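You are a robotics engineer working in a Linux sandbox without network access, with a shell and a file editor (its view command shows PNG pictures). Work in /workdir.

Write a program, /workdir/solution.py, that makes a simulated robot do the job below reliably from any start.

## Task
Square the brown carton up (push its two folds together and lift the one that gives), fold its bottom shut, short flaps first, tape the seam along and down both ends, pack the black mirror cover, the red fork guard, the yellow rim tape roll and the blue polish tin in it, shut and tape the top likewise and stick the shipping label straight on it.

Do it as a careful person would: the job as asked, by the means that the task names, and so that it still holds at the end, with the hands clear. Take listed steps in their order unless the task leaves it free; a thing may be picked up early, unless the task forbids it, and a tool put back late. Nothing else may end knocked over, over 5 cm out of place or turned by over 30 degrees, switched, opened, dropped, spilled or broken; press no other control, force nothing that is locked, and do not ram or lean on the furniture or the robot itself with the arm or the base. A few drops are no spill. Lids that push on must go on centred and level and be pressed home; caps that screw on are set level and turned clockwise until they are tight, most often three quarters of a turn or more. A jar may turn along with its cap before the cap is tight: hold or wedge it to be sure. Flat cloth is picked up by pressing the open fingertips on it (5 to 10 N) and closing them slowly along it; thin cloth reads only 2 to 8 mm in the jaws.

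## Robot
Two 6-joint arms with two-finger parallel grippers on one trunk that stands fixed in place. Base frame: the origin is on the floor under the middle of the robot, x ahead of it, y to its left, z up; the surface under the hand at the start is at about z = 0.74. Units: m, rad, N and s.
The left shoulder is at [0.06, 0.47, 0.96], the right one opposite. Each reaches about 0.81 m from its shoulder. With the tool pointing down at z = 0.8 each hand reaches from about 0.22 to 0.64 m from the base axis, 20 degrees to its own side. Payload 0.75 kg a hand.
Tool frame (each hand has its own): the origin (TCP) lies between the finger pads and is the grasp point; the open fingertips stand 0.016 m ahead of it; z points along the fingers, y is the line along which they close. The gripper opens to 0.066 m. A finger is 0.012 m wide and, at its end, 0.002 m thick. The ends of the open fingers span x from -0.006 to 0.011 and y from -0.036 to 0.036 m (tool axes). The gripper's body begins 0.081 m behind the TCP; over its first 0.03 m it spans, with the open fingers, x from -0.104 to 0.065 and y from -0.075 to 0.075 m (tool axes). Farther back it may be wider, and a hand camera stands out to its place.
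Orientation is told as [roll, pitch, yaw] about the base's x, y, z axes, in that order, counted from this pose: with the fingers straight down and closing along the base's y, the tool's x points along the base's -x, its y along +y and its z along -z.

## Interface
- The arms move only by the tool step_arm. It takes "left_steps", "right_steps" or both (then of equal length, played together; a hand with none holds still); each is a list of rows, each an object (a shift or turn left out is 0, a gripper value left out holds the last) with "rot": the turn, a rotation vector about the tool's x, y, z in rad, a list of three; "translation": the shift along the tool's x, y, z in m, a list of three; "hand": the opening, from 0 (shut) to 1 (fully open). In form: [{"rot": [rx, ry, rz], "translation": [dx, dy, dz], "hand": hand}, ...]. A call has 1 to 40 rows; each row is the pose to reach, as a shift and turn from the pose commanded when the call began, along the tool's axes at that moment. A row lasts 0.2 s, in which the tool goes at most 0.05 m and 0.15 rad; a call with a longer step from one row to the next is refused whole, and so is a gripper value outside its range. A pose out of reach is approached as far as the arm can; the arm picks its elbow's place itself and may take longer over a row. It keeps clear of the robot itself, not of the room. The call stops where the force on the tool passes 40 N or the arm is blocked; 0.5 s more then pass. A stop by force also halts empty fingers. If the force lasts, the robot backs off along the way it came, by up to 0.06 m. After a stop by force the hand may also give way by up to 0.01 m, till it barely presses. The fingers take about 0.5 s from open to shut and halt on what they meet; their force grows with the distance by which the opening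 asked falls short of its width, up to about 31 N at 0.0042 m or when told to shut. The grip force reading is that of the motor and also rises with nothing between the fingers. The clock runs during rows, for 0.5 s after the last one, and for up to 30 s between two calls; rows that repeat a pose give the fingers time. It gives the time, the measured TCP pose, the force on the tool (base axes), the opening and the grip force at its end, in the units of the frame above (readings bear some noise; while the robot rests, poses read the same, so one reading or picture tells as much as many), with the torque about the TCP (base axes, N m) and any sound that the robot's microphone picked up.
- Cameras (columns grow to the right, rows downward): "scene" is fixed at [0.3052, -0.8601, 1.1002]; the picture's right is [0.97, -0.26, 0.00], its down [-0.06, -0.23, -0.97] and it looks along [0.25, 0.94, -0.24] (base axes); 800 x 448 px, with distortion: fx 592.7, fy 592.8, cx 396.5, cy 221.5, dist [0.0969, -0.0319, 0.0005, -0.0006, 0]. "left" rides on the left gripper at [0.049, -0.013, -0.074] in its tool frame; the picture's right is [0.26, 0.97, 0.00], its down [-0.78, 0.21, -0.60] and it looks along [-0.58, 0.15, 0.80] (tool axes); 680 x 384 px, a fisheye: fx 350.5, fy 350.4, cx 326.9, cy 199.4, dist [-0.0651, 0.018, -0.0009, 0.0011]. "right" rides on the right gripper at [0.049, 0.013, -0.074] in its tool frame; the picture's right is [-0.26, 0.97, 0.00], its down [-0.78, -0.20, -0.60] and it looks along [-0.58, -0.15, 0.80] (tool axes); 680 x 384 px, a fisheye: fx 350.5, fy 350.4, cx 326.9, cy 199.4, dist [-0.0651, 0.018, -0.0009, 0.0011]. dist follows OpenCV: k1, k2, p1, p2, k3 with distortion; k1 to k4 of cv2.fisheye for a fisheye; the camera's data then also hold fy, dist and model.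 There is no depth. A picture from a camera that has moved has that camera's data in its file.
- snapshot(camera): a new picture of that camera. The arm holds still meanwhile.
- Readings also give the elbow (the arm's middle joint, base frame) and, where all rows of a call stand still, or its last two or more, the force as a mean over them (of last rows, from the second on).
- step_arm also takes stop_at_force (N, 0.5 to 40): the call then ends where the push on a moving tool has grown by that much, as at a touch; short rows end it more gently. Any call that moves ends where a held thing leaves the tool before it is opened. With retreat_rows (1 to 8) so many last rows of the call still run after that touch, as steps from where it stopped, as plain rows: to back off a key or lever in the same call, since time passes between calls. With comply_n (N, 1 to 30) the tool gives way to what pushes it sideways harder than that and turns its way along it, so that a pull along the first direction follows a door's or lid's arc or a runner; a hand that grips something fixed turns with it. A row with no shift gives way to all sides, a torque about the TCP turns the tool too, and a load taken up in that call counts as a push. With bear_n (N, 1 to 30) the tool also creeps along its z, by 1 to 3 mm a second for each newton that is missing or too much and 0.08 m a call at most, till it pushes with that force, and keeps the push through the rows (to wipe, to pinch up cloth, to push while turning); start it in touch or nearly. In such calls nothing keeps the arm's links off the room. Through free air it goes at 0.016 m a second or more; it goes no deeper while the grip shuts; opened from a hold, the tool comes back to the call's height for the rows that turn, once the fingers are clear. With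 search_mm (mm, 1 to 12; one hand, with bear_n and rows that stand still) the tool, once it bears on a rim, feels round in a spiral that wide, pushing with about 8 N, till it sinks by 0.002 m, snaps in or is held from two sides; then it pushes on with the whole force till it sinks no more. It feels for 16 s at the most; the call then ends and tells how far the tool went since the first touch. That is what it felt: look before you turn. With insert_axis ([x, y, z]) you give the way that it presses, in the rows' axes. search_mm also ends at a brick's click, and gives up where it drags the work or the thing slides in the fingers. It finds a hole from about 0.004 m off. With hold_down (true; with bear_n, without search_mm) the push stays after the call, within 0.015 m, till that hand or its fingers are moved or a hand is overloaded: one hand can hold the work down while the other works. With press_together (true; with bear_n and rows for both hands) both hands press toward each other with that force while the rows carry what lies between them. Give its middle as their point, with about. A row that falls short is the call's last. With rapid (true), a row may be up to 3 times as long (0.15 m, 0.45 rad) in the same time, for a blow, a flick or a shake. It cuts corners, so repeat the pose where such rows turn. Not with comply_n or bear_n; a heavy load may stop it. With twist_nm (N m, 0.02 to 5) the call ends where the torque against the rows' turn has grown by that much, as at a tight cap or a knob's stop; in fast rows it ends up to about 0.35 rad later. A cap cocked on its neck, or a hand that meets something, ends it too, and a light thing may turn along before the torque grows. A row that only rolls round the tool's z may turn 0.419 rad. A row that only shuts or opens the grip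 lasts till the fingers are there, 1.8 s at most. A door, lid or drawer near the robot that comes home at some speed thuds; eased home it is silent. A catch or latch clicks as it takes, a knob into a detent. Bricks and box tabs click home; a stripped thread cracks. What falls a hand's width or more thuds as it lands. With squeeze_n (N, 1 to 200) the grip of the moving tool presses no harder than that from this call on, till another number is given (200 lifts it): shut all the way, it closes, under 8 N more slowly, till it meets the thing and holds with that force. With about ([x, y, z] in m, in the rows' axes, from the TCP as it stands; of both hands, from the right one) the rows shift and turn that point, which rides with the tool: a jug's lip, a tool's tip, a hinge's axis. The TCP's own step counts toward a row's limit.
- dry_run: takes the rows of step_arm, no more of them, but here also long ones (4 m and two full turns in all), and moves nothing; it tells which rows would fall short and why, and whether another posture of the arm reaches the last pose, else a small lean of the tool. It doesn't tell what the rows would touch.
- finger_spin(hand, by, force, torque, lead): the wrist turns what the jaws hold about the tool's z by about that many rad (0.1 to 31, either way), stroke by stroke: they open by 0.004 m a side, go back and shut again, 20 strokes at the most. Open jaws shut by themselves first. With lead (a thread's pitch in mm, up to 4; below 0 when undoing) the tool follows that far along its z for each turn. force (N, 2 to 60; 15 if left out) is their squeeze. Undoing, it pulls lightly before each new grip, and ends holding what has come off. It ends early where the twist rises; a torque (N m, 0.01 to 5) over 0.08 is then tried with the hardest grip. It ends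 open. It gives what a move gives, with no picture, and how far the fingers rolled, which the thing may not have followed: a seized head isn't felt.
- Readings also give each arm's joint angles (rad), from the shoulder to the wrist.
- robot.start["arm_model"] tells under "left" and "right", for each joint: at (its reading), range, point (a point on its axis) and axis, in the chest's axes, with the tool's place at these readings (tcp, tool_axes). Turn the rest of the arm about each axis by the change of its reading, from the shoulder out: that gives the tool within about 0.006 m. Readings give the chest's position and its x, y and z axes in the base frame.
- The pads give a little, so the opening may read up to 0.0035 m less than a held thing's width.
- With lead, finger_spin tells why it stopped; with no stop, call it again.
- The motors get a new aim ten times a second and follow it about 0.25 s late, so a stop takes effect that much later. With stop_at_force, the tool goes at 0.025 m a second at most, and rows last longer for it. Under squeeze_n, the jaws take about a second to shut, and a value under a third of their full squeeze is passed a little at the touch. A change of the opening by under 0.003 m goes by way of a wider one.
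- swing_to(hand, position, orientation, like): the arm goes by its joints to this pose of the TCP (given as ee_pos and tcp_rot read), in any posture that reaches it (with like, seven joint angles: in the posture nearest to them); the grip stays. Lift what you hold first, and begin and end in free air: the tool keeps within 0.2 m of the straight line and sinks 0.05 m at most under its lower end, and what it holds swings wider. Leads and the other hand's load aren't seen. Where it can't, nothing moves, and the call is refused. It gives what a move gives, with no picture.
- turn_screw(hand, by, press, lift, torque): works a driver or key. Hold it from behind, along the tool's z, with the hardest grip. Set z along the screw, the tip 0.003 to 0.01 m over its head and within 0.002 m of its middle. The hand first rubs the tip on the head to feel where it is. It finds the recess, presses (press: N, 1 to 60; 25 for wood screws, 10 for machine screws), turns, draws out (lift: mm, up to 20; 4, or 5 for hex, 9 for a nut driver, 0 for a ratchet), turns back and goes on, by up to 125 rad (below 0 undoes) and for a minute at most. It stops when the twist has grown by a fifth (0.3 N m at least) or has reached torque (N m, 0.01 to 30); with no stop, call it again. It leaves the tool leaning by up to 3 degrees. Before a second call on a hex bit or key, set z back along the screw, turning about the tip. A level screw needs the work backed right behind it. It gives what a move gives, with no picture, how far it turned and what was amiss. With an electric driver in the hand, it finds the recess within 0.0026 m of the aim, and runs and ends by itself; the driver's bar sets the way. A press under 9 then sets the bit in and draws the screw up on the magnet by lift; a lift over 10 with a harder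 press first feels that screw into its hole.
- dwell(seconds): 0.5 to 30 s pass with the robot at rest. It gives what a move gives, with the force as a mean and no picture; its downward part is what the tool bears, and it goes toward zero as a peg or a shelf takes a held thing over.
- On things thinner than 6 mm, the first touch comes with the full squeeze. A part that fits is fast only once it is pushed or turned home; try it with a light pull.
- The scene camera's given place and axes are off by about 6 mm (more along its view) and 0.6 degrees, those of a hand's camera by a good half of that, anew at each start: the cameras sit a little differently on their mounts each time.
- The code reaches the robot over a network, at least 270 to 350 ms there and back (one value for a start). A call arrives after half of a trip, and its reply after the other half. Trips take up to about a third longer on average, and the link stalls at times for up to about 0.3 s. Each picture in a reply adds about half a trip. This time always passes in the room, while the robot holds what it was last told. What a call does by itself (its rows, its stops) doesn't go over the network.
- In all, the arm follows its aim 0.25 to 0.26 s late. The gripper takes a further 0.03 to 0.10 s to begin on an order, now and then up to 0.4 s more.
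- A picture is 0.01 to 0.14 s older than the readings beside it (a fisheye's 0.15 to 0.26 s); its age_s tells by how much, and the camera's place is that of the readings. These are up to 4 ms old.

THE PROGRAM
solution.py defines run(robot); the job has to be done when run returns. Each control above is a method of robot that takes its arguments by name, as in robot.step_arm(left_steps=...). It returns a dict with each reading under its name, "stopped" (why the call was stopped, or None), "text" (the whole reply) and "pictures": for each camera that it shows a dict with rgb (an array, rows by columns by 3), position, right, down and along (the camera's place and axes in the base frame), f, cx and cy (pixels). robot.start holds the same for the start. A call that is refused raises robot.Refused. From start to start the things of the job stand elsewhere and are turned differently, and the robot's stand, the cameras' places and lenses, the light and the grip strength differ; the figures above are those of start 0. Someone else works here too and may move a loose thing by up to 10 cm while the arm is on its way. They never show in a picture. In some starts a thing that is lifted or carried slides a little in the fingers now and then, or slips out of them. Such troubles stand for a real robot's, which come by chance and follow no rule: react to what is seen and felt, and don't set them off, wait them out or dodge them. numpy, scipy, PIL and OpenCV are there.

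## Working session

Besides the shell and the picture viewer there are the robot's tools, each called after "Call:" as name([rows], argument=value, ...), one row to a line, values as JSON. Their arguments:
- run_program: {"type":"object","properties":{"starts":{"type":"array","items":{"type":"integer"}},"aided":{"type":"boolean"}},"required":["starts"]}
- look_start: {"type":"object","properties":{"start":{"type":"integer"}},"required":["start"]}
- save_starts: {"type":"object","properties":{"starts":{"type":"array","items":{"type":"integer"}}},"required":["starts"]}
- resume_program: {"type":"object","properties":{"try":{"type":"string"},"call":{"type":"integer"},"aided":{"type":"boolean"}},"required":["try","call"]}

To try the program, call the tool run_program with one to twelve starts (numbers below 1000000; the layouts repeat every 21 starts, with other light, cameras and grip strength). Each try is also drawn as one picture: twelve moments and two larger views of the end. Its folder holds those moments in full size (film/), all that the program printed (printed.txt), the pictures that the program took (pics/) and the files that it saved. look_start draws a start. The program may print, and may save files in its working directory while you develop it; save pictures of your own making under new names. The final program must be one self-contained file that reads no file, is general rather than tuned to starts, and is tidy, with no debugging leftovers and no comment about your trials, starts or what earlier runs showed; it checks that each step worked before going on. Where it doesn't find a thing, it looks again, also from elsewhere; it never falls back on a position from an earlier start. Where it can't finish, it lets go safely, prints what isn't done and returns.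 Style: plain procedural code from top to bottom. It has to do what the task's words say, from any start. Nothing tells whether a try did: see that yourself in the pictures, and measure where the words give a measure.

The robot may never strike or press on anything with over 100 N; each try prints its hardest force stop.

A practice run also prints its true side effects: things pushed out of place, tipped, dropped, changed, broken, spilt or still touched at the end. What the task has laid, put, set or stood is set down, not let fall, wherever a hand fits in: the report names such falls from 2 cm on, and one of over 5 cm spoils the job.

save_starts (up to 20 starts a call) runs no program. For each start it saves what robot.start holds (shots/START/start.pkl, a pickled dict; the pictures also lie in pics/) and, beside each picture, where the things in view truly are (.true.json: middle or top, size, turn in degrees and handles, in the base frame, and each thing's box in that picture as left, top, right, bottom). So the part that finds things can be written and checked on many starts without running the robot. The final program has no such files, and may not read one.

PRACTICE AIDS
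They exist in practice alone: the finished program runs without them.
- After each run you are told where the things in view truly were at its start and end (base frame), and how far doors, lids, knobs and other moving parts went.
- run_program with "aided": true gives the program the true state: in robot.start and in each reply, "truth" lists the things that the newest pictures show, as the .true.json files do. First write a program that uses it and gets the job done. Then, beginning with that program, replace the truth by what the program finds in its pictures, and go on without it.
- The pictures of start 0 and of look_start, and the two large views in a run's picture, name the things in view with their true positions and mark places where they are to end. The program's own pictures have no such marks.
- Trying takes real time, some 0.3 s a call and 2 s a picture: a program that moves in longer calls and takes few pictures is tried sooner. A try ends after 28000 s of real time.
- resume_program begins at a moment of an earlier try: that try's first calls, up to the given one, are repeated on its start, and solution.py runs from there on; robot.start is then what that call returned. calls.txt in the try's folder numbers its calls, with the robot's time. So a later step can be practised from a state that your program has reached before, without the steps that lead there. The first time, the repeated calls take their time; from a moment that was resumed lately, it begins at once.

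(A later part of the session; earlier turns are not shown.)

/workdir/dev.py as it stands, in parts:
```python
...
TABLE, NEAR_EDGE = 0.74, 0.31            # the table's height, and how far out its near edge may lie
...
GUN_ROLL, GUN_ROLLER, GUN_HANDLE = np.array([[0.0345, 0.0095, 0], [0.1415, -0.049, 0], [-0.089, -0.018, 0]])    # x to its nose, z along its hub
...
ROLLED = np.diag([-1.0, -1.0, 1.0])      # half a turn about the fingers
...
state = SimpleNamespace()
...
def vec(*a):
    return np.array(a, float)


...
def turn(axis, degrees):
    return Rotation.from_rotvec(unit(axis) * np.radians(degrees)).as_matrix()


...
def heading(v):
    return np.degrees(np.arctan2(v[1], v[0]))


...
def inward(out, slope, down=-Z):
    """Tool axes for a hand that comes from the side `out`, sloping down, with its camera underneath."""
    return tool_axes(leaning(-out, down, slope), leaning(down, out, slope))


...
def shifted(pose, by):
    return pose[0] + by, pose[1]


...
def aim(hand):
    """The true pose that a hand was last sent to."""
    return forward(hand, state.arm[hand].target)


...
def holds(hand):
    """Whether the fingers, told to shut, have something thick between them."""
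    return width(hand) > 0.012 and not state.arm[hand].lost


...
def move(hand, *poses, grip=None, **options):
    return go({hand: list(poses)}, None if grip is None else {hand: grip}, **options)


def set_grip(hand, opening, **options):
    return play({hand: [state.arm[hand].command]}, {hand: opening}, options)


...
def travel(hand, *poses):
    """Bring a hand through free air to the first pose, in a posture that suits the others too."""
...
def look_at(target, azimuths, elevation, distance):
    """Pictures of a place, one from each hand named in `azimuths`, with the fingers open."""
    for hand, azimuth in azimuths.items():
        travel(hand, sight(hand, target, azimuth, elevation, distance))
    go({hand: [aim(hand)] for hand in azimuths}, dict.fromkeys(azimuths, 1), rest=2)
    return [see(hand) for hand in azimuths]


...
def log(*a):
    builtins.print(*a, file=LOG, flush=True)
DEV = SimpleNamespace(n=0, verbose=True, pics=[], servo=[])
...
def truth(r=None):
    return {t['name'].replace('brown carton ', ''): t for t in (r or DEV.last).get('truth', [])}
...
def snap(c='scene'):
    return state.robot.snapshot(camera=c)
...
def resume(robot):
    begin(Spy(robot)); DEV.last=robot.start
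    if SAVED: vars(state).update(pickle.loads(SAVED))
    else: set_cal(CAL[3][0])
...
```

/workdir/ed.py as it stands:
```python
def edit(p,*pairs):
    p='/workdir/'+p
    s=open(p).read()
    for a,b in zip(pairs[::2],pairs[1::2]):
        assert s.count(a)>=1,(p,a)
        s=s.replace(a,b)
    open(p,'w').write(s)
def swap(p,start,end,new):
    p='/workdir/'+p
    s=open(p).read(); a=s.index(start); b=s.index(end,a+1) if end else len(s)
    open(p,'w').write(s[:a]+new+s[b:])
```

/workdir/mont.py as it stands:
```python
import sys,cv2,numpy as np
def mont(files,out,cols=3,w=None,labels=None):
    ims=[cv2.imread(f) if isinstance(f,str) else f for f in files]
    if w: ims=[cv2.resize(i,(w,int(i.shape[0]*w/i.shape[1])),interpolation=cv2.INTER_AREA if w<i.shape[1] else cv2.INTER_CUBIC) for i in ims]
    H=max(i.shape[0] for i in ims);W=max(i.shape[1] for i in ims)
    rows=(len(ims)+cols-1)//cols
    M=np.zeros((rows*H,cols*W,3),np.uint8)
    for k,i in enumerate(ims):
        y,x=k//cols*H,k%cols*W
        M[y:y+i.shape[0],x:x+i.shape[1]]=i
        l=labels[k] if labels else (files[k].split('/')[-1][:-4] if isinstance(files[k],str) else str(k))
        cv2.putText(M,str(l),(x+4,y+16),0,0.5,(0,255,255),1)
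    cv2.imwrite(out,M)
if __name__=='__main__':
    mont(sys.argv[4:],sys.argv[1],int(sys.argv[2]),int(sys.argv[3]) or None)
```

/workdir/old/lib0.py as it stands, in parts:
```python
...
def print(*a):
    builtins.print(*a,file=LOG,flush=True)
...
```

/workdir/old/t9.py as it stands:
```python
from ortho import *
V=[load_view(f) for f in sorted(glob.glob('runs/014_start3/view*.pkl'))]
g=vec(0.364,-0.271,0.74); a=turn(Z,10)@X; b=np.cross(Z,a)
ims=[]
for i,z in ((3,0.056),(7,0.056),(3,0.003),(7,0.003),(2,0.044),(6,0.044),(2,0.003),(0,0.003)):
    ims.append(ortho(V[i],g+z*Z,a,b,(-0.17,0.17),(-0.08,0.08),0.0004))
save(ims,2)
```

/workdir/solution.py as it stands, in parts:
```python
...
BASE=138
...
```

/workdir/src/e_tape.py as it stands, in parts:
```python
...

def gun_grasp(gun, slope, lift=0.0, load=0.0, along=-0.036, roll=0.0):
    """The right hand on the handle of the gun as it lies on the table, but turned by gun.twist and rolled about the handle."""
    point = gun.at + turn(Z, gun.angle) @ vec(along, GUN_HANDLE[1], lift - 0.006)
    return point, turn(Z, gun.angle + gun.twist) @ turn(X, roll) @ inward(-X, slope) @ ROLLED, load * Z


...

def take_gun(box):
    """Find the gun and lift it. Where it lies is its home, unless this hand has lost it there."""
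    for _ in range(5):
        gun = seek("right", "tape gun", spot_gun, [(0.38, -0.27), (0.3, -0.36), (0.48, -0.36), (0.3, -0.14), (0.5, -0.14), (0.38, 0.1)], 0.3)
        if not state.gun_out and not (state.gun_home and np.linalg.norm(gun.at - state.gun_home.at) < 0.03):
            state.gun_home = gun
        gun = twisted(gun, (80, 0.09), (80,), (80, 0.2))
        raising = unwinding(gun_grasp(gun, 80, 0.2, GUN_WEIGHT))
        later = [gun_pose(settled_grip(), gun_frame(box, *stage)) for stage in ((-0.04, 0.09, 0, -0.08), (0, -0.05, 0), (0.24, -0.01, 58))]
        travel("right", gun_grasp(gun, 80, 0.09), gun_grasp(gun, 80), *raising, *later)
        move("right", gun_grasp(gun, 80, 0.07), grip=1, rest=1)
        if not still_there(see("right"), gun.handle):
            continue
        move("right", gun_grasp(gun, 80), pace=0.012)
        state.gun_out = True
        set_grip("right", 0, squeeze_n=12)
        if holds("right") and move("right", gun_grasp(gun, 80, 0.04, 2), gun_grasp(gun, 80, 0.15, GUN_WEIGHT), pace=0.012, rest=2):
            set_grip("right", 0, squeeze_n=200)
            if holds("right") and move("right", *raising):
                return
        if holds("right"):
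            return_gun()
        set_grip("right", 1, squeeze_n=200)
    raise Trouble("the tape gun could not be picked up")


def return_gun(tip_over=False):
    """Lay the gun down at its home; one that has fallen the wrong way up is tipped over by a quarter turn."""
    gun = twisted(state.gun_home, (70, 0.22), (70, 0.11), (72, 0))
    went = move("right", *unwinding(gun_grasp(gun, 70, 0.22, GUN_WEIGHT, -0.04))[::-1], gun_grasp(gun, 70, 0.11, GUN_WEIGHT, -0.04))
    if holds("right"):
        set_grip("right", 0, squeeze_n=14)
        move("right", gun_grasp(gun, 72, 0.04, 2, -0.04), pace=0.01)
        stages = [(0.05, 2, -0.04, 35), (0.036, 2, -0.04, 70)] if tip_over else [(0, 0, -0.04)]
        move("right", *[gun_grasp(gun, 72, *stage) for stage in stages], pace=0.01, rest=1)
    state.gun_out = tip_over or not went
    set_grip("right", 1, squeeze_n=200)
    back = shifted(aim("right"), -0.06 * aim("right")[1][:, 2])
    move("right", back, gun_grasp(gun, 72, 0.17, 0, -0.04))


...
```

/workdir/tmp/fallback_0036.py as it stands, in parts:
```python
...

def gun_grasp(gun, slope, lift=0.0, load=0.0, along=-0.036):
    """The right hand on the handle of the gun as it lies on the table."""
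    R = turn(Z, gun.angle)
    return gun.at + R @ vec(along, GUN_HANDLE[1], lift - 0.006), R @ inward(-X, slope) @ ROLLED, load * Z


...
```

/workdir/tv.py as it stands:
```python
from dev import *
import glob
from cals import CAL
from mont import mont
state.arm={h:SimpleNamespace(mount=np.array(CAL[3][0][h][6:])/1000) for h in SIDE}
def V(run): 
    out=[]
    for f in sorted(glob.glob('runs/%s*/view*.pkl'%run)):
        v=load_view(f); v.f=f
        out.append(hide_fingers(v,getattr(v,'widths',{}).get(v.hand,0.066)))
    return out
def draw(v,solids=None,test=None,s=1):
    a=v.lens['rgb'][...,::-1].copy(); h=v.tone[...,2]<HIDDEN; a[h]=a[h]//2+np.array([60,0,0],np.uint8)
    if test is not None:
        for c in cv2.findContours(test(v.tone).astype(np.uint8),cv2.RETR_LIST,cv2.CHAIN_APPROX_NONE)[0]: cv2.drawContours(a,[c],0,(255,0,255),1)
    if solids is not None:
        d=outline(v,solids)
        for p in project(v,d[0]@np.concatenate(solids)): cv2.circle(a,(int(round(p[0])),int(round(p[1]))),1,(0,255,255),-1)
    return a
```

View /workdir/tmp/m.png

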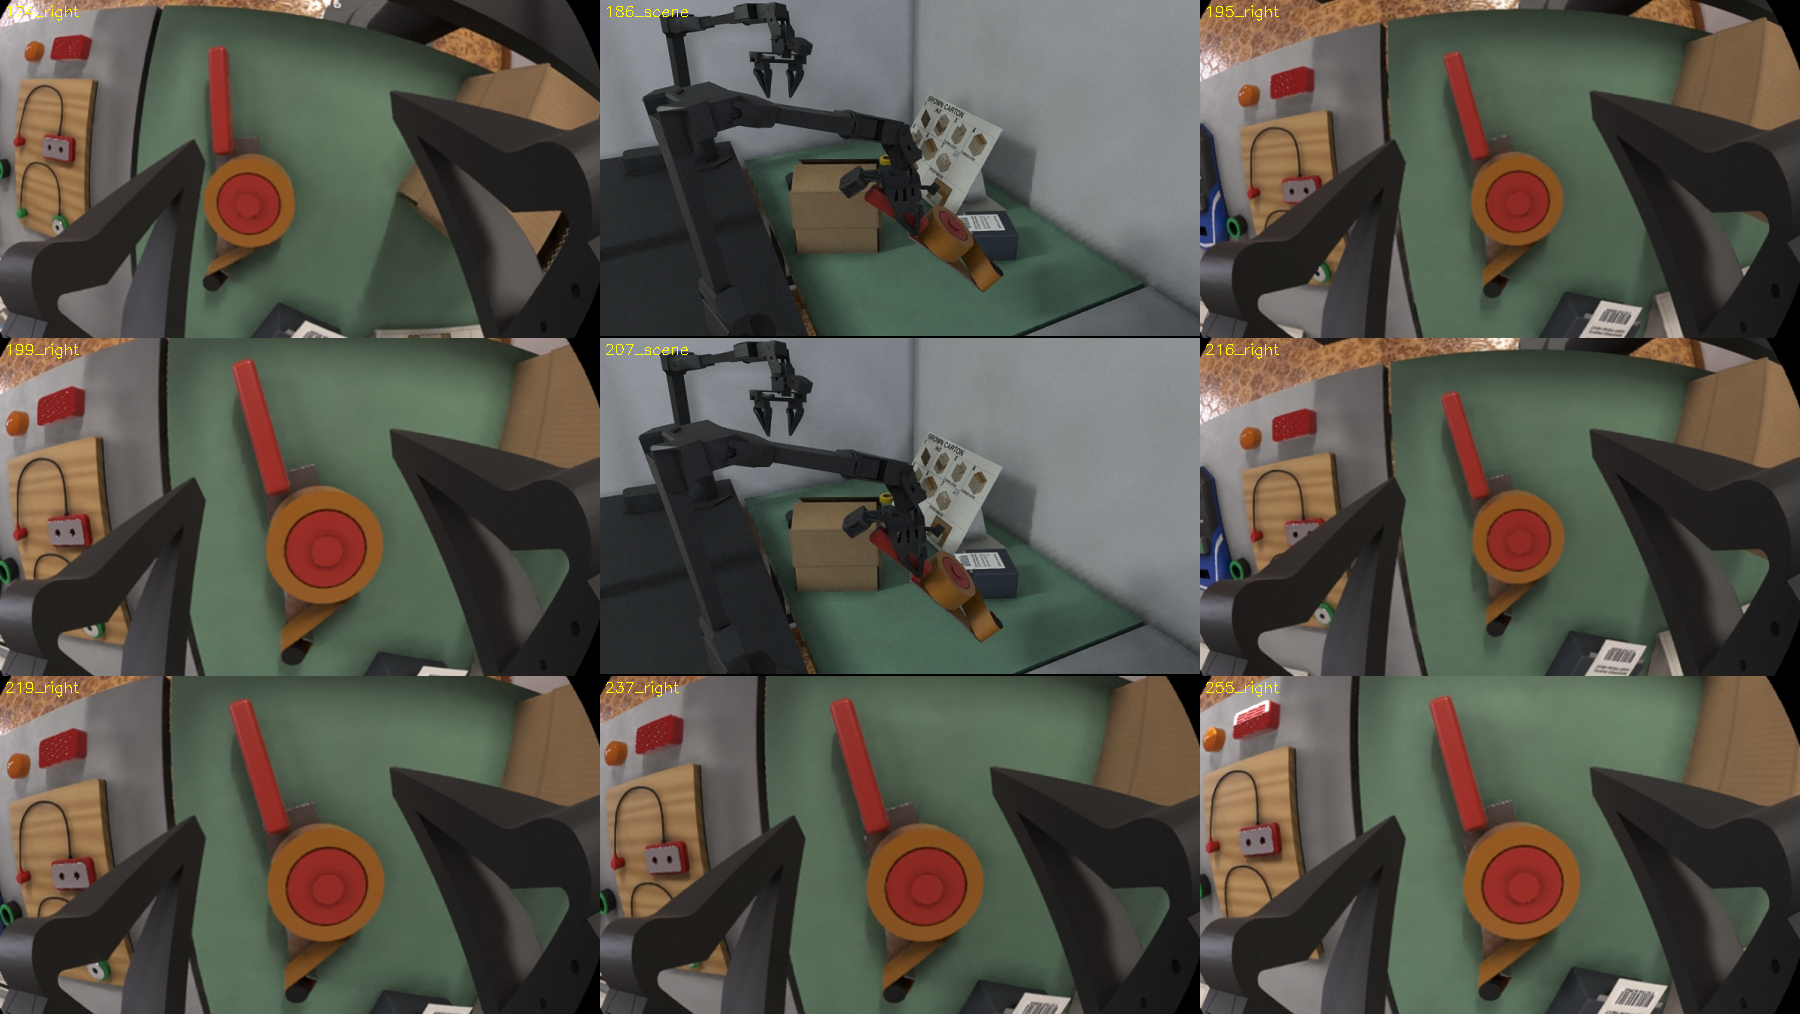

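```bash
cd /workdir; grep -n "take_gun\|left the tool\|seek\|thud" runs/064_start18/log.txt | cut -c1-220; python3 - <<'P'
import pickle,glob
for f in sorted(glob.glob('runs/064_start18/view*.pkl'))[-22:]:
    d=pickle.load(open(f,'rb'))
    for t in d['truth']:
        if 'gun' in t['name']: print(f[-7:-4],{k:t[k] for k in t if k not in('box','name')})
P
grep -l "left the tool" runs/0[56]*/log.txt | while read f; do echo $f; grep -B4 -A3 "left the tool" $f | cut -c1-200; done
```

```text
47:  > #138 t0 take_gun
48:    < #144 seek = gun([ 0.421 -0.296] a0.3) | cover [0.441 0.306 0.755] y-25.0 t0, tin [0.608 0.375 0.754] y42.0 t0, guard [0.445 0.477 0.753] y87.0 t0, gun [ 0.422 -0.297  0.769] y1.0 t0, label [ 0.677 -0.231  0.815]
51:   !! #152 ['stopped in row 4 (right hand): the held thing left the tool; the commanded pose is now the measured one']
141 {'centre': [0.422, -0.297, 0.769], 'size': [0.307, 0.125, 0.058], 'yaw': 1.0, 'tilt': 0, 'foot_top_z': [0.74, 0.798], 'handles': [[0.328, -0.316, 0.769]]}
144 {'centre': [0.422, -0.297, 0.769], 'size': [0.307, 0.125, 0.058], 'yaw': 1.0, 'tilt': 0, 'foot_top_z': [0.74, 0.798], 'handles': [[0.328, -0.316, 0.769]]}
147 {'centre': [0.422, -0.297, 0.769], 'size': [0.307, 0.125, 0.058], 'yaw': 1.0, 'tilt': 0, 'foot_top_z': [0.74, 0.798], 'handles': [[0.328, -0.316, 0.769]]}
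156 {'centre': [0.33, -0.276, 0.795], 'size': [0.307, 0.125, 0.058], 'yaw': 10.0, 'tilt': 90, 'foot_top_z': [0.7, 0.89], 'handles': [[0.237, -0.292, 0.791]]}
159 {'centre': [0.33, -0.276, 0.795], 'size': [0.307, 0.125, 0.058], 'yaw': 10.0, 'tilt': 90, 'foot_top_z': [0.7, 0.89], 'handles': [[0.237, -0.292, 0.791]]}
162 {'centre': [0.331, -0.276, 0.795], 'size': [0.307, 0.125, 0.058], 'yaw': 10.0, 'tilt': 90, 'foot_top_z': [0.7, 0.89], 'handles': [[0.237, -0.292, 0.791]]}
165 {'centre': [0.33, -0.276, 0.795], 'size': [0.307, 0.125, 0.058], 'yaw': 10.0, 'tilt': 90, 'foot_top_z': [0.7, 0.891], 'handles': [[0.237, -0.292, 0.791]]}
168 {'centre': [0.33, -0.276, 0.795], 'size': [0.307, 0.125, 0.058], 'yaw': 10.0, 'tilt': 90, 'foot_top_z': [0.7, 0.891], 'handles': [[0.237, -0.292, 0.791]]}
171 {'centre': [0.33, -0.276, 0.795], 'size': [0.307, 0.125, 0.058], 'yaw': 9.0, 'tilt': 90, 'foot_top_z': [0.7, 0.891], 'handles': [[0.237, -0.292, 0.791]]}
runs/063_start3/log.txt
  < #299 pack_one = None 
  > #299 t655 pack_one rim tape roll
    < #304 seek = patch([0.57  0.305] h119.5 59x59) | cover [ 0.314 -0.016  0.762] y-116.0 t0, tin [0.444 0.308 0.754] y96.0 t0, guard [ 0.424 -0.053  0.76 ] y64.0 t0, gun [ 0.366 -0.273  0.769] y9.0 
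    < #307 still_there = True 
   !! #310 ['stopped in row 6 (left hand): the held thing left the tool; the commanded pose is now the measured one']
      ~ #310 False L e[0 0 0] F[-2  0  0]
      ~ #311 True L e[ 7 -2 16] F[0 1 8]
    < #325 seek = patch([0.549 0.339] h2.5 59x59) | cover [ 0.314 -0.016  0.762] y-116.0 t0, tin [0.444 0.308 0.754] y96.0 t0, guard [ 0.424 -0.053  0.76 ] y64.0 t0, gun [ 0.366 -0.273  0.769] y9.0 t0
--
> #384 t0 tape_seam
  > #384 t0 take_gun
    < #387 seek = gun([ 0.374 -0.267] a9.3) | cover [ 0.308 -0.015  0.762] y-118.0 t0, tin [ 0.355 -0.053  0.779] y102.0 t4, feeder [ 0.561 -0.185  0.777] y-90.0 t0, guard [ 0.426 -0.056  0.76 ] y64.0
    < #390 still_there = True 
   !! #393 ['stopped in row 10 (right hand): the held thing left the tool; the commanded pose is now the measured one']
      ~ #393 False R e[0 0 0] F[1 1 2]
    < #399 seek = gun([ 0.371 -0.276] a6.6) | cover [ 0.308 -0.015  0.762] y-118.0 t0, tin [ 0.355 -0.053  0.779] y102.0 t4, feeder [ 0.561 -0.185  0.777] y-90.0 t0, guard [ 0.426 -0.056  0.76 ] y64.0
    < #402 still_there = True 
runs/063_start9/log.txt
  > #221 t0 take_gun
    < #224 seek = gun([ 0.393 -0.298] a24.5) | cover [0.297 0.239 0.755] y155.0 t0, tin [0.556 0.283 0.754] y104.0 t0, guard [0.406 0.431 0.753] y-61.0 t0, gun [ 0.387 -0.298  0.769] y25.0 t0, label [
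    < #227 still_there = True 
      ~ #228 True R e[-8 -1 -2] F[2 0 2]
   !! #230 ['stopped in row 3 (right hand): the held thing left the tool; the commanded pose is now the measured one']
      ~ #230 False R e[0 0 0] F[-1  0  2]
  < #231 take_gun = gun([ 0.393 -0.298] a24.5) 
  > #231 t542 lay_tape
runs/064_start18/log.txt
  > #138 t0 take_gun
    < #144 seek = gun([ 0.421 -0.296] a0.3) | cover [0.441 0.306 0.755] y-25.0 t0, tin [0.608 0.375 0.754] y42.0 t0, guard [0.445 0.477 0.753] y87.0 t0, gun [ 0.422 -0.297  0.769] y1.0 t0, label [ 0.6
    < #147 still_there = True 
      #150 roller d-179 n-218 z-114 el41.8 tilt51.2 box[ 0.37  -0.027]/155
   !! #152 ['stopped in row 4 (right hand): the held thing left the tool; the commanded pose is now the measured one']
      ~ #152 False R e[0 0 0] F[-1  0  0]
> #176 t0 let_go
< #182 let_go = None 
```

```bash
cd /workdir; python3 - <<'P'
from ed import *
edit('src/e_tape.py','''def gun_grasp(gun, slope, lift=0.0, load=0.0, along=-0.036, roll=0.0):
    """The right hand on the handle of the gun as it lies on the table, but turned by gun.twist and rolled about the handle."""
    point = gun.at + turn(Z, gun.angle) @ vec(along, GUN_HANDLE[1], lift - 0.006)
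    return point, turn(Z, gun.angle + gun.twist) @ turn(X, roll) @ inward(-X, slope) @ ROLLED, load * Z
''','''def gun_grasp(gun, slope, lift=0.0, load=0.0, along=-0.036):
    """The right hand on the handle of the gun as it lies on the table, but turned by gun.twist."""
    point = gun.at + turn(Z, gun.angle) @ vec(along + min(0, gun.twist) / 2000, GUN_HANDLE[1], lift - 0.006)
    return point, turn(Z, gun.angle + gun.twist) @ inward(-X, slope) @ ROLLED, load * Z
''',
'''def return_gun(tip_over=False):
    """Lay the gun down at its home; one that has fallen the wrong way up is tipped over by a quarter turn."""
''','''def return_gun():
    """Lay the gun down at its home."""
''',
'''        move("right", gun_grasp(gun, 72, 0.04, 2, -0.04), pace=0.01)
        stages = [(0.05, 2, -0.04, 35), (0.036, 2, -0.04, 70)] if tip_over else [(0, 0, -0.04)]
        move("right", *[gun_grasp(gun, 72, *stage) for stage in stages], pace=0.01, rest=1)
    state.gun_out = tip_over or not went
''','''        move("right", gun_grasp(gun, 72, 0.04, 2, -0.04), gun_grasp(gun, 72, 0, 0, -0.04), pace=0.01, rest=1)
    state.gun_out = not went
''',
'''def take_gun(box):
''','''def tip_over(gun):
    """Bring a gun that has fallen the wrong way up to its home, and roll it over by a quarter turn."""
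    def pose(gun, height, roll=0):
        point = vec(*gun.at[:2], TABLE + height) + turn(Z, gun.angle) @ vec(-0.07, GUN_HANDLE[1], 0)
        return point, turn(Z, gun.angle) @ turn(X, roll) @ inward(-X, 80)

    way = [pose(gun, 0.05), pose(state.gun_home, 0.06), pose(state.gun_home, 0.075, 40), pose(state.gun_home, 0.07, 78)]
    travel("right", pose(gun, 0.14), pose(gun, 0.024), *way)
    move("right", pose(gun, 0.12), grip=1, rest=1)
    move("right", pose(gun, 0.024), pace=0.012)
    set_grip("right", 0, squeeze_n=200)
    if holds("right"):
        move("right", *way, pace=0.012, rest=2)
    set_grip("right", 1)
    move("right", shifted(aim("right"), -0.07 * aim("right")[1][:, 2]), pace=0.012)


def take_gun(box):
''')
P
cat > exp.py <<'E'
def run(robot):
    resume(robot); state.views=[]; box=state.box
    at=vec(0.42,-0.3,0.77)
    def true_gun():
        nonlocal at
        for k in range(2):
            v,=look_at(at,{'right':heading(at-vec(0.06,-0.47,0))},80,0.3+0.08*(1-k))
            t=truth()['red tape gun']; at=np.array(t['centre'])
        log('#%d'%(BASE+DEV.n),{k:t[k] for k in t if k!='box'})
        h=np.array(t['handles'][0]); a=heading(at-h)+np.interp(t['tilt'],[0,180],[-10.8,10.8])
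        return SimpleNamespace(at=vec(*h[:2],0.769)-turn(Z,a)@vec(-0.094,-0.018,0),angle=a)
    for k in range(5):
        gun=true_gun(); state.gun_home=state.gun_home or gun
        if k==4: break
        tip_over(gun); snap('scene')
E
cp exp.py exp_right.py; ./mk 064_start1 138
```

```text
(no output)
```

Call:
resume_program(try="064_start1", call=138, aided=true)

```text
start 1: the program ran to its end; ended at 461 s after 66 calls; force stops 0; side effects: none; picture: runs/067_start1/film.png
truly, at the start (base frame, m): black mirror cover middle [0.333, 0.345, 0.755], turned 83.0 degrees; brown carton inside top [0.409, 0.143, 0.818], turned -109.0 degrees; red fork guard middle [0.458, 0.377, 0.753], turned 172.0 degrees; yellow rim tape roll middle [0.692, 0.37, 0.75], turned -98.0 degrees; blue polish tin middle [0.594, 0.303, 0.754], turned 123.0 degrees; shipping label middle [0.673, -0.232, 0.815], turned -113.0 degrees; brown carton back bottom flap middle [0.319, 0.015, 0.751], turned to 0.0 degrees (shut 90.0, open 0.0); brown carton back wall middle [0.404, -0.013, 0.751], turned to 178.0 degrees (shut 90.0, open 0.0); brown carton right bottom flap middle [0.314, -0.015, 0.744], turned to -0.0 degrees (shut 90.0, open 0.0); brown carton right wall middle [0.394, -0.042, 0.744], turned to 2.0 degrees (shut 90.0, open 0.0); brown carton back top flap middle [0.488, -0.042, 0.751], turned to 0.0 degrees (shut 90.0, open 0.0); brown carton right top flap middle [0.475, -0.069, 0.744], turned to -0.0 degrees (shut 90.0, open 0.0); brown carton front bottom flap middle [0.367, 0.157, 0.742], turned to 0.0 degrees (shut 90.0, open 0.0); brown carton left bottom flap middle [0.38, 0.184, 0.748], turned to 0.0 degrees (shut 90.0, open 0.0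); brown carton left wall middle [0.461, 0.157, 0.748], turned to 2.0 degrees (shut 90.0, open 0.0); brown carton front top flap middle [0.536, 0.1, 0.742], turned to 0.0 degrees (shut 90.0, open 0.0)
truly, at the end (base frame, m): brown carton middle [0.408, 0.04, 0.866], turned 155.0 degrees; black mirror cover middle [0.333, 0.345, 0.755], turned 83.0 degrees; red fork guard middle [0.458, 0.377, 0.753], turned 172.0 degrees; yellow rim tape roll middle [0.692, 0.37, 0.75], turned -98.0 degrees; blue polish tin middle [0.594, 0.303, 0.754], turned 123.0 degrees; shipping label middle [0.673, -0.232, 0.815], turned -113.0 degrees; red tape gun middle [0.37, -0.338, 0.769], turned 1.0 degrees; brown carton front bottom flap middle [0.395, 0.013, 0.94], turned to 53.3 degrees (shut 90.0, open 0.0); brown carton right bottom flap middle [0.31, 0.0, 0.914], turned to 88.7 degrees (shut 90.0, open 0.0); brown carton right wall middle [0.276, 0.018, 0.866], turned to 87.9 degrees (shut 90.0, open 0.0); brown carton back wall middle [0.337, -0.096, 0.866], turned to 92.1 degrees (shut 90.0, open 0.0); brown carton back bottom flap middle [0.35, -0.069, 0.94], turned to 53.2 degrees (shut 90.0, open 0.0); brown carton left bottom flap middle [0.435, -0.056, 0.914], turned to 89.0 degrees (shut 90.0, open 0.0); brown carton back top flap middle [0.337, -0.096, 0.778], turned to 0.5 degrees (shut 90.0, open 0.0); brown carton left wall middle [0.469, -0.074, 0.866], turned to 87.9 degrees (shut 90.0, open 0.0); brown carton right top flap middle [0.276, 0.018, 0.782], turned to -0.0 degrees (shut 90.0, open 0.0)
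truly, parts that move: brown carton back bottom flap turns from 90 (shut) to 0 (open) degrees: 0 at the start, 0 to 53.2 on the way, 53.2 at the end; brown carton back wall turns from 90 (shut) to 0 (open) degrees: 178 at the start, 92.1 to 178 on the way, 92.1 at the end; brown carton right bottom flap turns from 90 (shut) to 0 (open) degrees: -0 at the start, -0 to 88.7 on the way, 88.7 at the end; brown carton right wall turns from 90 (shut) to 0 (open) degrees: 2 at the start, 2 to 87.9 on the way, 87.9 at the end; brown carton back top flap turns from 90 (shut) to 0 (open) degrees: 0 at the start, 0 to 0.5 on the way, 0.5 at the end; brown carton right top flap turns from 90 (shut) to 0 (open) degrees: -0 at the start, -0 to -0 on the way, -0 at the end; brown carton front bottom flap turns from 90 (shut) to 0 (open) degrees: 0 at the start, 0 to 53.3 on the way, 53.3 at the end; brown carton left bottom flap turns from 90 (shut) to 0 (open) degrees: 0 at the start, 0 to 89 on the way, 89 at the end
```

```bash
cd /workdir; cut -c1-230 runs/067_start1/log.txt | grep -v roller | head -50; python3 mont.py tmp/m.png 3 600 runs/067_start1/pics/*.png
```

```text
#144 {'name': 'red tape gun', 'centre': [0.431, -0.354, 0.769], 'size': [0.307, 0.125, 0.058], 'yaw': 13.0, 'tilt': 0, 'foot_top_z': [0.74, 0.798], 'handles': [[0.344, -0.392, 0.769]]}
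#159 {'name': 'red tape gun', 'centre': [0.373, -0.393, 0.769], 'size': [0.307, 0.125, 0.058], 'yaw': 26.0, 'tilt': 0, 'foot_top_z': [0.74, 0.798], 'handles': [[0.297, -0.45, 0.769]]}
#174 {'name': 'red tape gun', 'centre': [0.374, -0.367, 0.769], 'size': [0.307, 0.125, 0.058], 'yaw': 5.0, 'tilt': 0, 'foot_top_z': [0.74, 0.798], 'handles': [[0.282, -0.392, 0.769]]}
#189 {'name': 'red tape gun', 'centre': [0.379, -0.361, 0.769], 'size': [0.307, 0.125, 0.058], 'yaw': 20.0, 'tilt': 0, 'foot_top_z': [0.74, 0.798], 'handles': [[0.298, -0.409, 0.769]]}
#204 {'name': 'red tape gun', 'centre': [0.37, -0.338, 0.769], 'size': [0.307, 0.125, 0.058], 'yaw': 1.0, 'tilt': 0, 'foot_top_z': [0.74, 0.798], 'handles': [[0.277, -0.357, 0.769]]}
```

View /workdir/tmp/m.png

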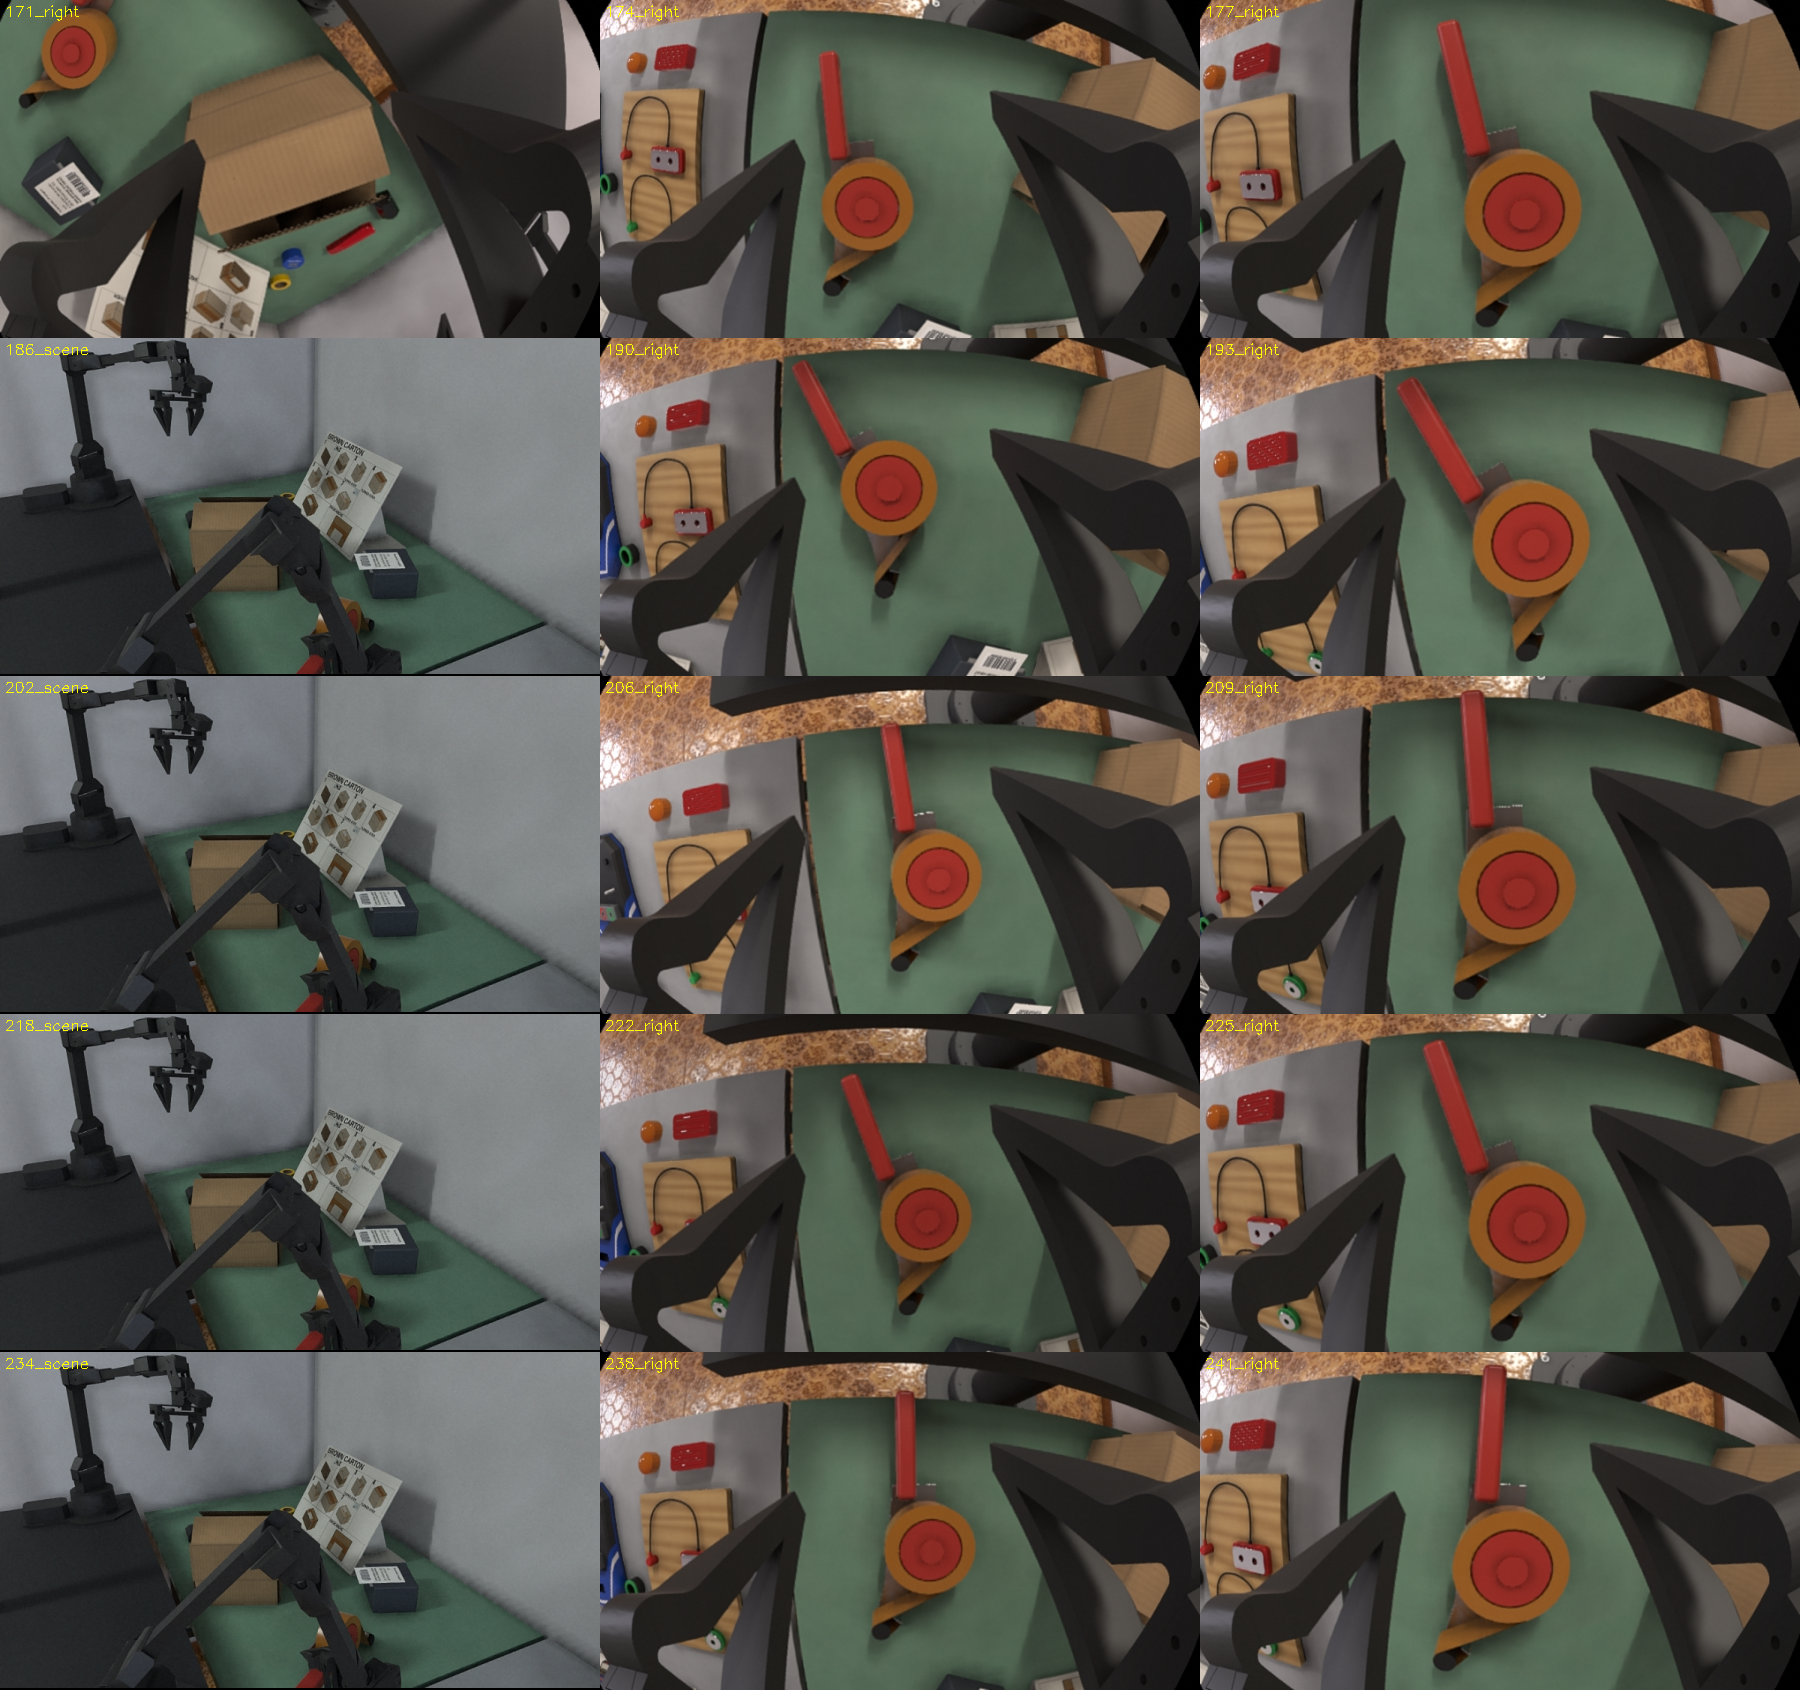

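```bash
cd /workdir; cat > exp.py <<'E'
def run(robot):
    global unwinding
    resume(robot); state.views=[]; box=state.box
    at=vec(0.4,-0.3,0.77)
    def true_gun():
        nonlocal at
        for k in range(2):
            state.views=look_at(at,{'right':heading(at-vec(0.06,-0.47,0))},80,0.3+0.08*(1-k))
            t=truth()['red tape gun']; at=np.array(t['centre'])
        log('#%d'%(BASE+DEV.n),{k:t[k] for k in t if k not in('box','size','name')})
        h=np.array(t['handles'][0]); a=heading(at-h)+np.interp(t['tilt'],[0,180],[-10.8,10.8])
        return SimpleNamespace(at=vec(*h[:2],0.769)-turn(Z,a)@vec(-0.094,-0.018,0),angle=a,tilt=t['tilt'])
    full=unwinding
    state.gun_home=SimpleNamespace(at=vec(0.42,-0.29,0.769),angle=5); state.gun_out=True
    true_gun()
    for j in (9,1,2,9,3,1,9):
        take_gun(box); return_gun(); state.gun_out=True; true_gun()
        unwinding=lambda pose: full(pose)[:j]
        take_gun(box); unwinding=full
        set_grip('right',1); log('DROP',j)
        for k in range(4):
            gun=true_gun()
            if gun.tilt<10: break
            tip_over(gun)
E
cp exp.py exp_right.py; ./mk 064_start1 138
```

```text
(no output)
```

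Call:
resume_program(try="064_start1", call=138, aided=true)

```text
start 1: the program crashed; ended at 407 s after 40 calls; force stops 0; side effects: none; picture: runs/068_start1/film.png
truly, at the start (base frame, m): black mirror cover middle [0.333, 0.345, 0.755], turned 83.0 degrees; brown carton inside top [0.409, 0.143, 0.818], turned -109.0 degrees; red fork guard middle [0.458, 0.377, 0.753], turned 172.0 degrees; yellow rim tape roll middle [0.692, 0.37, 0.75], turned -98.0 degrees; blue polish tin middle [0.594, 0.303, 0.754], turned 123.0 degrees; shipping label middle [0.673, -0.232, 0.815], turned -113.0 degrees; brown carton back bottom flap middle [0.319, 0.015, 0.751], turned to 0.0 degrees (shut 90.0, open 0.0); brown carton back wall middle [0.404, -0.013, 0.751], turned to 178.0 degrees (shut 90.0, open 0.0); brown carton right bottom flap middle [0.314, -0.015, 0.744], turned to -0.0 degrees (shut 90.0, open 0.0); brown carton right wall middle [0.394, -0.042, 0.744], turned to 2.0 degrees (shut 90.0, open 0.0); brown carton back top flap middle [0.488, -0.042, 0.751], turned to 0.0 degrees (shut 90.0, open 0.0); brown carton right top flap middle [0.475, -0.069, 0.744], turned to -0.0 degrees (shut 90.0, open 0.0); brown carton front bottom flap middle [0.367, 0.157, 0.742], turned to 0.0 degrees (shut 90.0, open 0.0); brown carton left bottom flap middle [0.38, 0.184, 0.748], turned to 0.0 degrees (shut 90.0, open 0.0); brown carton left wall middle [0.461, 0.157, 0.748], turned to 2.0 degrees (shut 90.0, open 0.0); brown carton front top flap middle [0.536, 0.1, 0.742], turned to 0.0 degrees (shut 90.0, open 0.0)
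truly, at the end (base frame, m): brown carton middle [0.408, 0.04, 0.866], turned 155.0 degrees; black mirror cover middle [0.333, 0.345, 0.755], turned 83.0 degrees; red fork guard middle [0.458, 0.377, 0.753], turned 172.0 degrees; yellow rim tape roll middle [0.692, 0.37, 0.75], turned -98.0 degrees; blue polish tin middle [0.594, 0.303, 0.754], turned 123.0 degrees; shipping label middle [0.673, -0.232, 0.815], turned -113.0 degrees; red tape gun middle [0.431, -0.354, 0.769], turned 13.0 degrees; brown carton front bottom flap middle [0.395, 0.013, 0.94], turned to 53.3 degrees (shut 90.0, open 0.0); brown carton right bottom flap middle [0.31, 0.0, 0.914], turned to 88.7 degrees (shut 90.0, open 0.0); brown carton right wall middle [0.276, 0.018, 0.866], turned to 87.9 degrees (shut 90.0, open 0.0); brown carton back wall middle [0.337, -0.096, 0.866], turned to 92.1 degrees (shut 90.0, open 0.0); brown carton back top flap middle [0.337, -0.096, 0.778], turned to 0.5 degrees (shut 90.0, open 0.0); brown carton back bottom flap middle [0.35, -0.069, 0.94], turned to 53.2 degrees (shut 90.0, open 0.0); red tail lamp middle [0.441, -0.654, 0.76], turned -90.0 degrees; brown carton left wall middle [0.469, -0.074, 0.866], turned to 87.9 degrees (shut 90.0, open 0.0); brown carton left top flap middle [0.469, -0.074, 0.782], turned to 0.0 degrees (shut 90.0, open 0.0)
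truly, parts that move: brown carton back bottom flap turns from 90 (shut) to 0 (open) degrees: 0 at the start, 0 to 53.2 on the way, 53.2 at the end; brown carton back wall turns from 90 (shut) to 0 (open) degrees: 178 at the start, 92.1 to 178 on the way, 92.1 at the end; brown carton right bottom flap turns from 90 (shut) to 0 (open) degrees: -0 at the start, -0 to 88.7 on the way, 88.7 at the end; brown carton right wall turns from 90 (shut) to 0 (open) degrees: 2 at the start, 2 to 87.9 on the way, 87.9 at the end; brown carton back top flap turns from 90 (shut) to 0 (open) degrees: 0 at the start, 0 to 0.5 on the way, 0.5 at the end; brown carton right top flap turns from 90 (shut) to 0 (open) degrees: -0 at the start, -0 to -0 on the way, -0 at the end; brown carton front bottom flap turns from 90 (shut) to 0 (open) degrees: 0 at the start, 0 to 53.3 on the way, 53.3 at the end; brown carton left bottom flap turns from 90 (shut) to 0 (open) degrees: 0 at the start, 0 to 89 on the way, 89 at the end
Traceback (most recent call last):
  File "solution.py", line 1824, in run
    take_gun(box); return_gun(); state.gun_out=True; true_gun()
    ~~~~~~~~^^^^^
  File "solution.py", line 1763, in g
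    try: r=f(*a,**k)
           ~^^^^^^^^
  File "solution.py", line 1342, in take_gun
    raise Trouble("the tape gun could not be picked up")
<run_path>.Trouble: the tape gun could not be picked up
```

```bash
cd /workdir; cut -c1-200 runs/068_start1/log.txt | grep "^#\|DROP\|!!" | head -70
```

```text
#144 {'centre': [0.431, -0.354, 0.769], 'yaw': 13.0, 'tilt': 0, 'foot_top_z': [0.74, 0.798], 'handles': [[0.344, -0.392, 0.769]]}
```

```bash
cd /workdir; cut -c1-130 runs/068_start1/log.txt | head -30; ls runs/068_start1/view*; cat tmp/t9.py
```

```text
#144 {'centre': [0.431, -0.354, 0.769], 'yaw': 13.0, 'tilt': 0, 'foot_top_z': [0.74, 0.798], 'handles': [[0.344, -0.392, 0.769]]}
> #144 t0 take_gun
  < #147 seek = gun([ 0.428 -0.341] a12.1) | cover [0.333 0.345 0.755] y83.0 t0, tin [0.594 0.303 0.754] y123.0 t0, guard [0.458 0
  < #150 still_there = False 
  < #154 seek = gun([ 0.428 -0.342] a12.3) | cover [0.333 0.345 0.755] y83.0 t0, tin [0.594 0.303 0.754] y123.0 t0, guard [0.458 0
  < #157 still_there = False 
  < #161 seek = gun([ 0.429 -0.342] a12.0) | cover [0.333 0.345 0.755] y83.0 t0, tin [0.594 0.303 0.754] y123.0 t0, guard [0.458 0
  < #164 still_there = False 
  < #168 seek = gun([ 0.429 -0.342] a11.9) | cover [0.333 0.345 0.755] y83.0 t0, tin [0.594 0.303 0.754] y123.0 t0, guard [0.458 0
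  < #171 still_there = False 
  < #175 seek = gun([ 0.429 -0.342] a12.1) | cover [0.333 0.345 0.755] y83.0 t0, tin [0.594 0.303 0.754] y123.0 t0, guard [0.458 0
  < #178 still_there = False 
runs/068_start1/view003.pkl
runs/068_start1/view006.pkl
runs/068_start1/view009.pkl
runs/068_start1/view012.pkl
runs/068_start1/view016.pkl
runs/068_start1/view019.pkl
runs/068_start1/view023.pkl
runs/068_start1/view026.pkl
runs/068_start1/view030.pkl
runs/068_start1/view033.pkl
runs/068_start1/view037.pkl
runs/068_start1/view040.pkl
import sys; sys.path.insert(0,'/workdir')
from tv import *
import dev
run=sys.argv[1]; test=getattr(dev,sys.argv[2]); ns=[int(a) for a in sys.argv[3:]]
d=glob.glob('/workdir/runs/%s'%run)[0]
ims=[]
for n in ns:
    vars(state).update(pickle.load(open(d+'/state_%d.pkl'%n,'rb')))
    v=load_view(d+'/view%03d.pkl'%n); v=hide_fingers(v,v.widths[v.hand])
    ims.append(draw(v,None,test))
    print(n,v.hand,[(p.at[:2].round(3),round(p.length*1000),round(p.width*1000)) for p in patches(v,test,0.815 if test is is_white else 0.755)])
from mont import mont
mont(ims,'/workdir/tmp/m.png',2)
```

```bash
cd /workdir; python3 -c "
import glob;print(glob.glob('runs/064_start1*/state_138.pkl'))"; sed -i "s#runs/%s\*/state#runs/%s/state#" mk; ./mk 064_start1 138
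```

```text
['runs/064_start18/state_138.pkl', 'runs/064_start1/state_138.pkl', 'runs/064_start10/state_138.pkl', 'runs/064_start14/state_138.pkl']
```

Call:
resume_program(try="064_start1", call=138, aided=true)

```text
start 1: the program crashed; ended at 753 s after 234 calls; force stops 0; side effects: none; picture: runs/069_start1/film.png
truly, at the start (base frame, m): black mirror cover middle [0.333, 0.345, 0.755], turned 83.0 degrees; brown carton inside top [0.409, 0.143, 0.818], turned -109.0 degrees; red fork guard middle [0.458, 0.377, 0.753], turned 172.0 degrees; yellow rim tape roll middle [0.692, 0.37, 0.75], turned -98.0 degrees; blue polish tin middle [0.594, 0.303, 0.754], turned 123.0 degrees; shipping label middle [0.673, -0.232, 0.815], turned -113.0 degrees; brown carton back bottom flap middle [0.319, 0.015, 0.751], turned to 0.0 degrees (shut 90.0, open 0.0); brown carton back wall middle [0.404, -0.013, 0.751], turned to 178.0 degrees (shut 90.0, open 0.0); brown carton right bottom flap middle [0.314, -0.015, 0.744], turned to -0.0 degrees (shut 90.0, open 0.0); brown carton right wall middle [0.394, -0.042, 0.744], turned to 2.0 degrees (shut 90.0, open 0.0); brown carton back top flap middle [0.488, -0.042, 0.751], turned to 0.0 degrees (shut 90.0, open 0.0); brown carton right top flap middle [0.475, -0.069, 0.744], turned to -0.0 degrees (shut 90.0, open 0.0); brown carton front bottom flap middle [0.367, 0.157, 0.742], turned to 0.0 degrees (shut 90.0, open 0.0); brown carton left bottom flap middle [0.38, 0.184, 0.748], turned to 0.0 degrees (shut 90.0, open 0.0); brown carton left wall middle [0.461, 0.157, 0.748], turned to 2.0 degrees (shut 90.0, open 0.0); brown carton front top flap middle [0.536, 0.1, 0.742], turned to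 0.0 degrees (shut 90.0, open 0.0)
truly, at the end (base frame, m): brown carton middle [0.408, 0.04, 0.866], turned 155.0 degrees; black mirror cover middle [0.333, 0.345, 0.755], turned 83.0 degrees; brown carton inside top [0.375, -0.029, 0.911], turned 155.0 degrees; red fork guard middle [0.458, 0.377, 0.753], turned 172.0 degrees; yellow rim tape roll middle [0.692, 0.37, 0.75], turned -98.0 degrees; blue polish tin middle [0.594, 0.303, 0.754], turned 123.0 degrees; shipping label middle [0.673, -0.232, 0.815], turned -113.0 degrees; brown carton front bottom flap middle [0.395, 0.013, 0.94], turned to 53.3 degrees (shut 90.0, open 0.0); brown carton right bottom flap middle [0.31, 0.0, 0.914], turned to 88.7 degrees (shut 90.0, open 0.0); brown carton back bottom flap middle [0.35, -0.069, 0.94], turned to 53.2 degrees (shut 90.0, open 0.0); brown carton left bottom flap middle [0.435, -0.056, 0.914], turned to 89.0 degrees (shut 90.0, open 0.0); brown carton right wall middle [0.276, 0.018, 0.866], turned to 87.9 degrees (shut 90.0, open 0.0); brown carton back wall middle [0.337, -0.096, 0.866], turned to 92.1 degrees (shut 90.0, open 0.0); brown carton left wall middle [0.469, -0.074, 0.866], turned to 87.9 degrees (shut 90.0, open 0.0); brown carton front top flap middle [0.408, 0.04, 0.778], turned to 0.4 degrees (shut 90.0, open 0.0); brown carton right top flap middle [0.276, 0.018, 0.782], turned to -0.0 degrees (shut 90.0, open 0.0)
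truly, parts that move: brown carton back bottom flap turns from 90 (shut) to 0 (open) degrees: 0 at the start, 0 to 53.2 on the way, 53.2 at the end; brown carton back wall turns from 90 (shut) to 0 (open) degrees: 178 at the start, 92.1 to 178 on the way, 92.1 at the end; brown carton right bottom flap turns from 90 (shut) to 0 (open) degrees: -0 at the start, -0 to 88.7 on the way, 88.7 at the end; brown carton right wall turns from 90 (shut) to 0 (open) degrees: 2 at the start, 2 to 87.9 on the way, 87.9 at the end; brown carton back top flap turns from 90 (shut) to 0 (open) degrees: 0 at the start, 0 to 0.5 on the way, 0.5 at the end; brown carton right top flap turns from 90 (shut) to 0 (open) degrees: -0 at the start, -0 to -0 on the way, -0 at the end; brown carton front bottom flap turns from 90 (shut) to 0 (open) degrees: 0 at the start, 0 to 53.3 on the way, 53.3 at the end; brown carton left bottom flap turns from 90 (shut) to 0 (open) degrees: 0 at the start, 0 to 89 on the way, 89 at the end
Traceback (most recent call last):
  File "solution.py", line 1824, in run
    take_gun(box); return_gun(); state.gun_out=True; true_gun()
    ~~~~~~~~^^^^^
  File "solution.py", line 1763, in g
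    try: r=f(*a,**k)
           ~^^^^^^^^
  File "solution.py", line 1322, in take_gun
    gun = seek("right", "tape gun", spot_gun, [(0.38, -0.27), (0.3, -0.36), (0.48, -0.36), (0.3, -0.14), (0.5, -0.14), (0.38, 0.1)], 0.3)
  File "solution.py", line 1763, in g
    try: r=f(*a,**k)
           ~^^^^^^^^
  File "solution.py", line 965, in seek
    raise Trouble(f"the {what} was not found")
<run_path>.Trouble: the tape gun was not found
```

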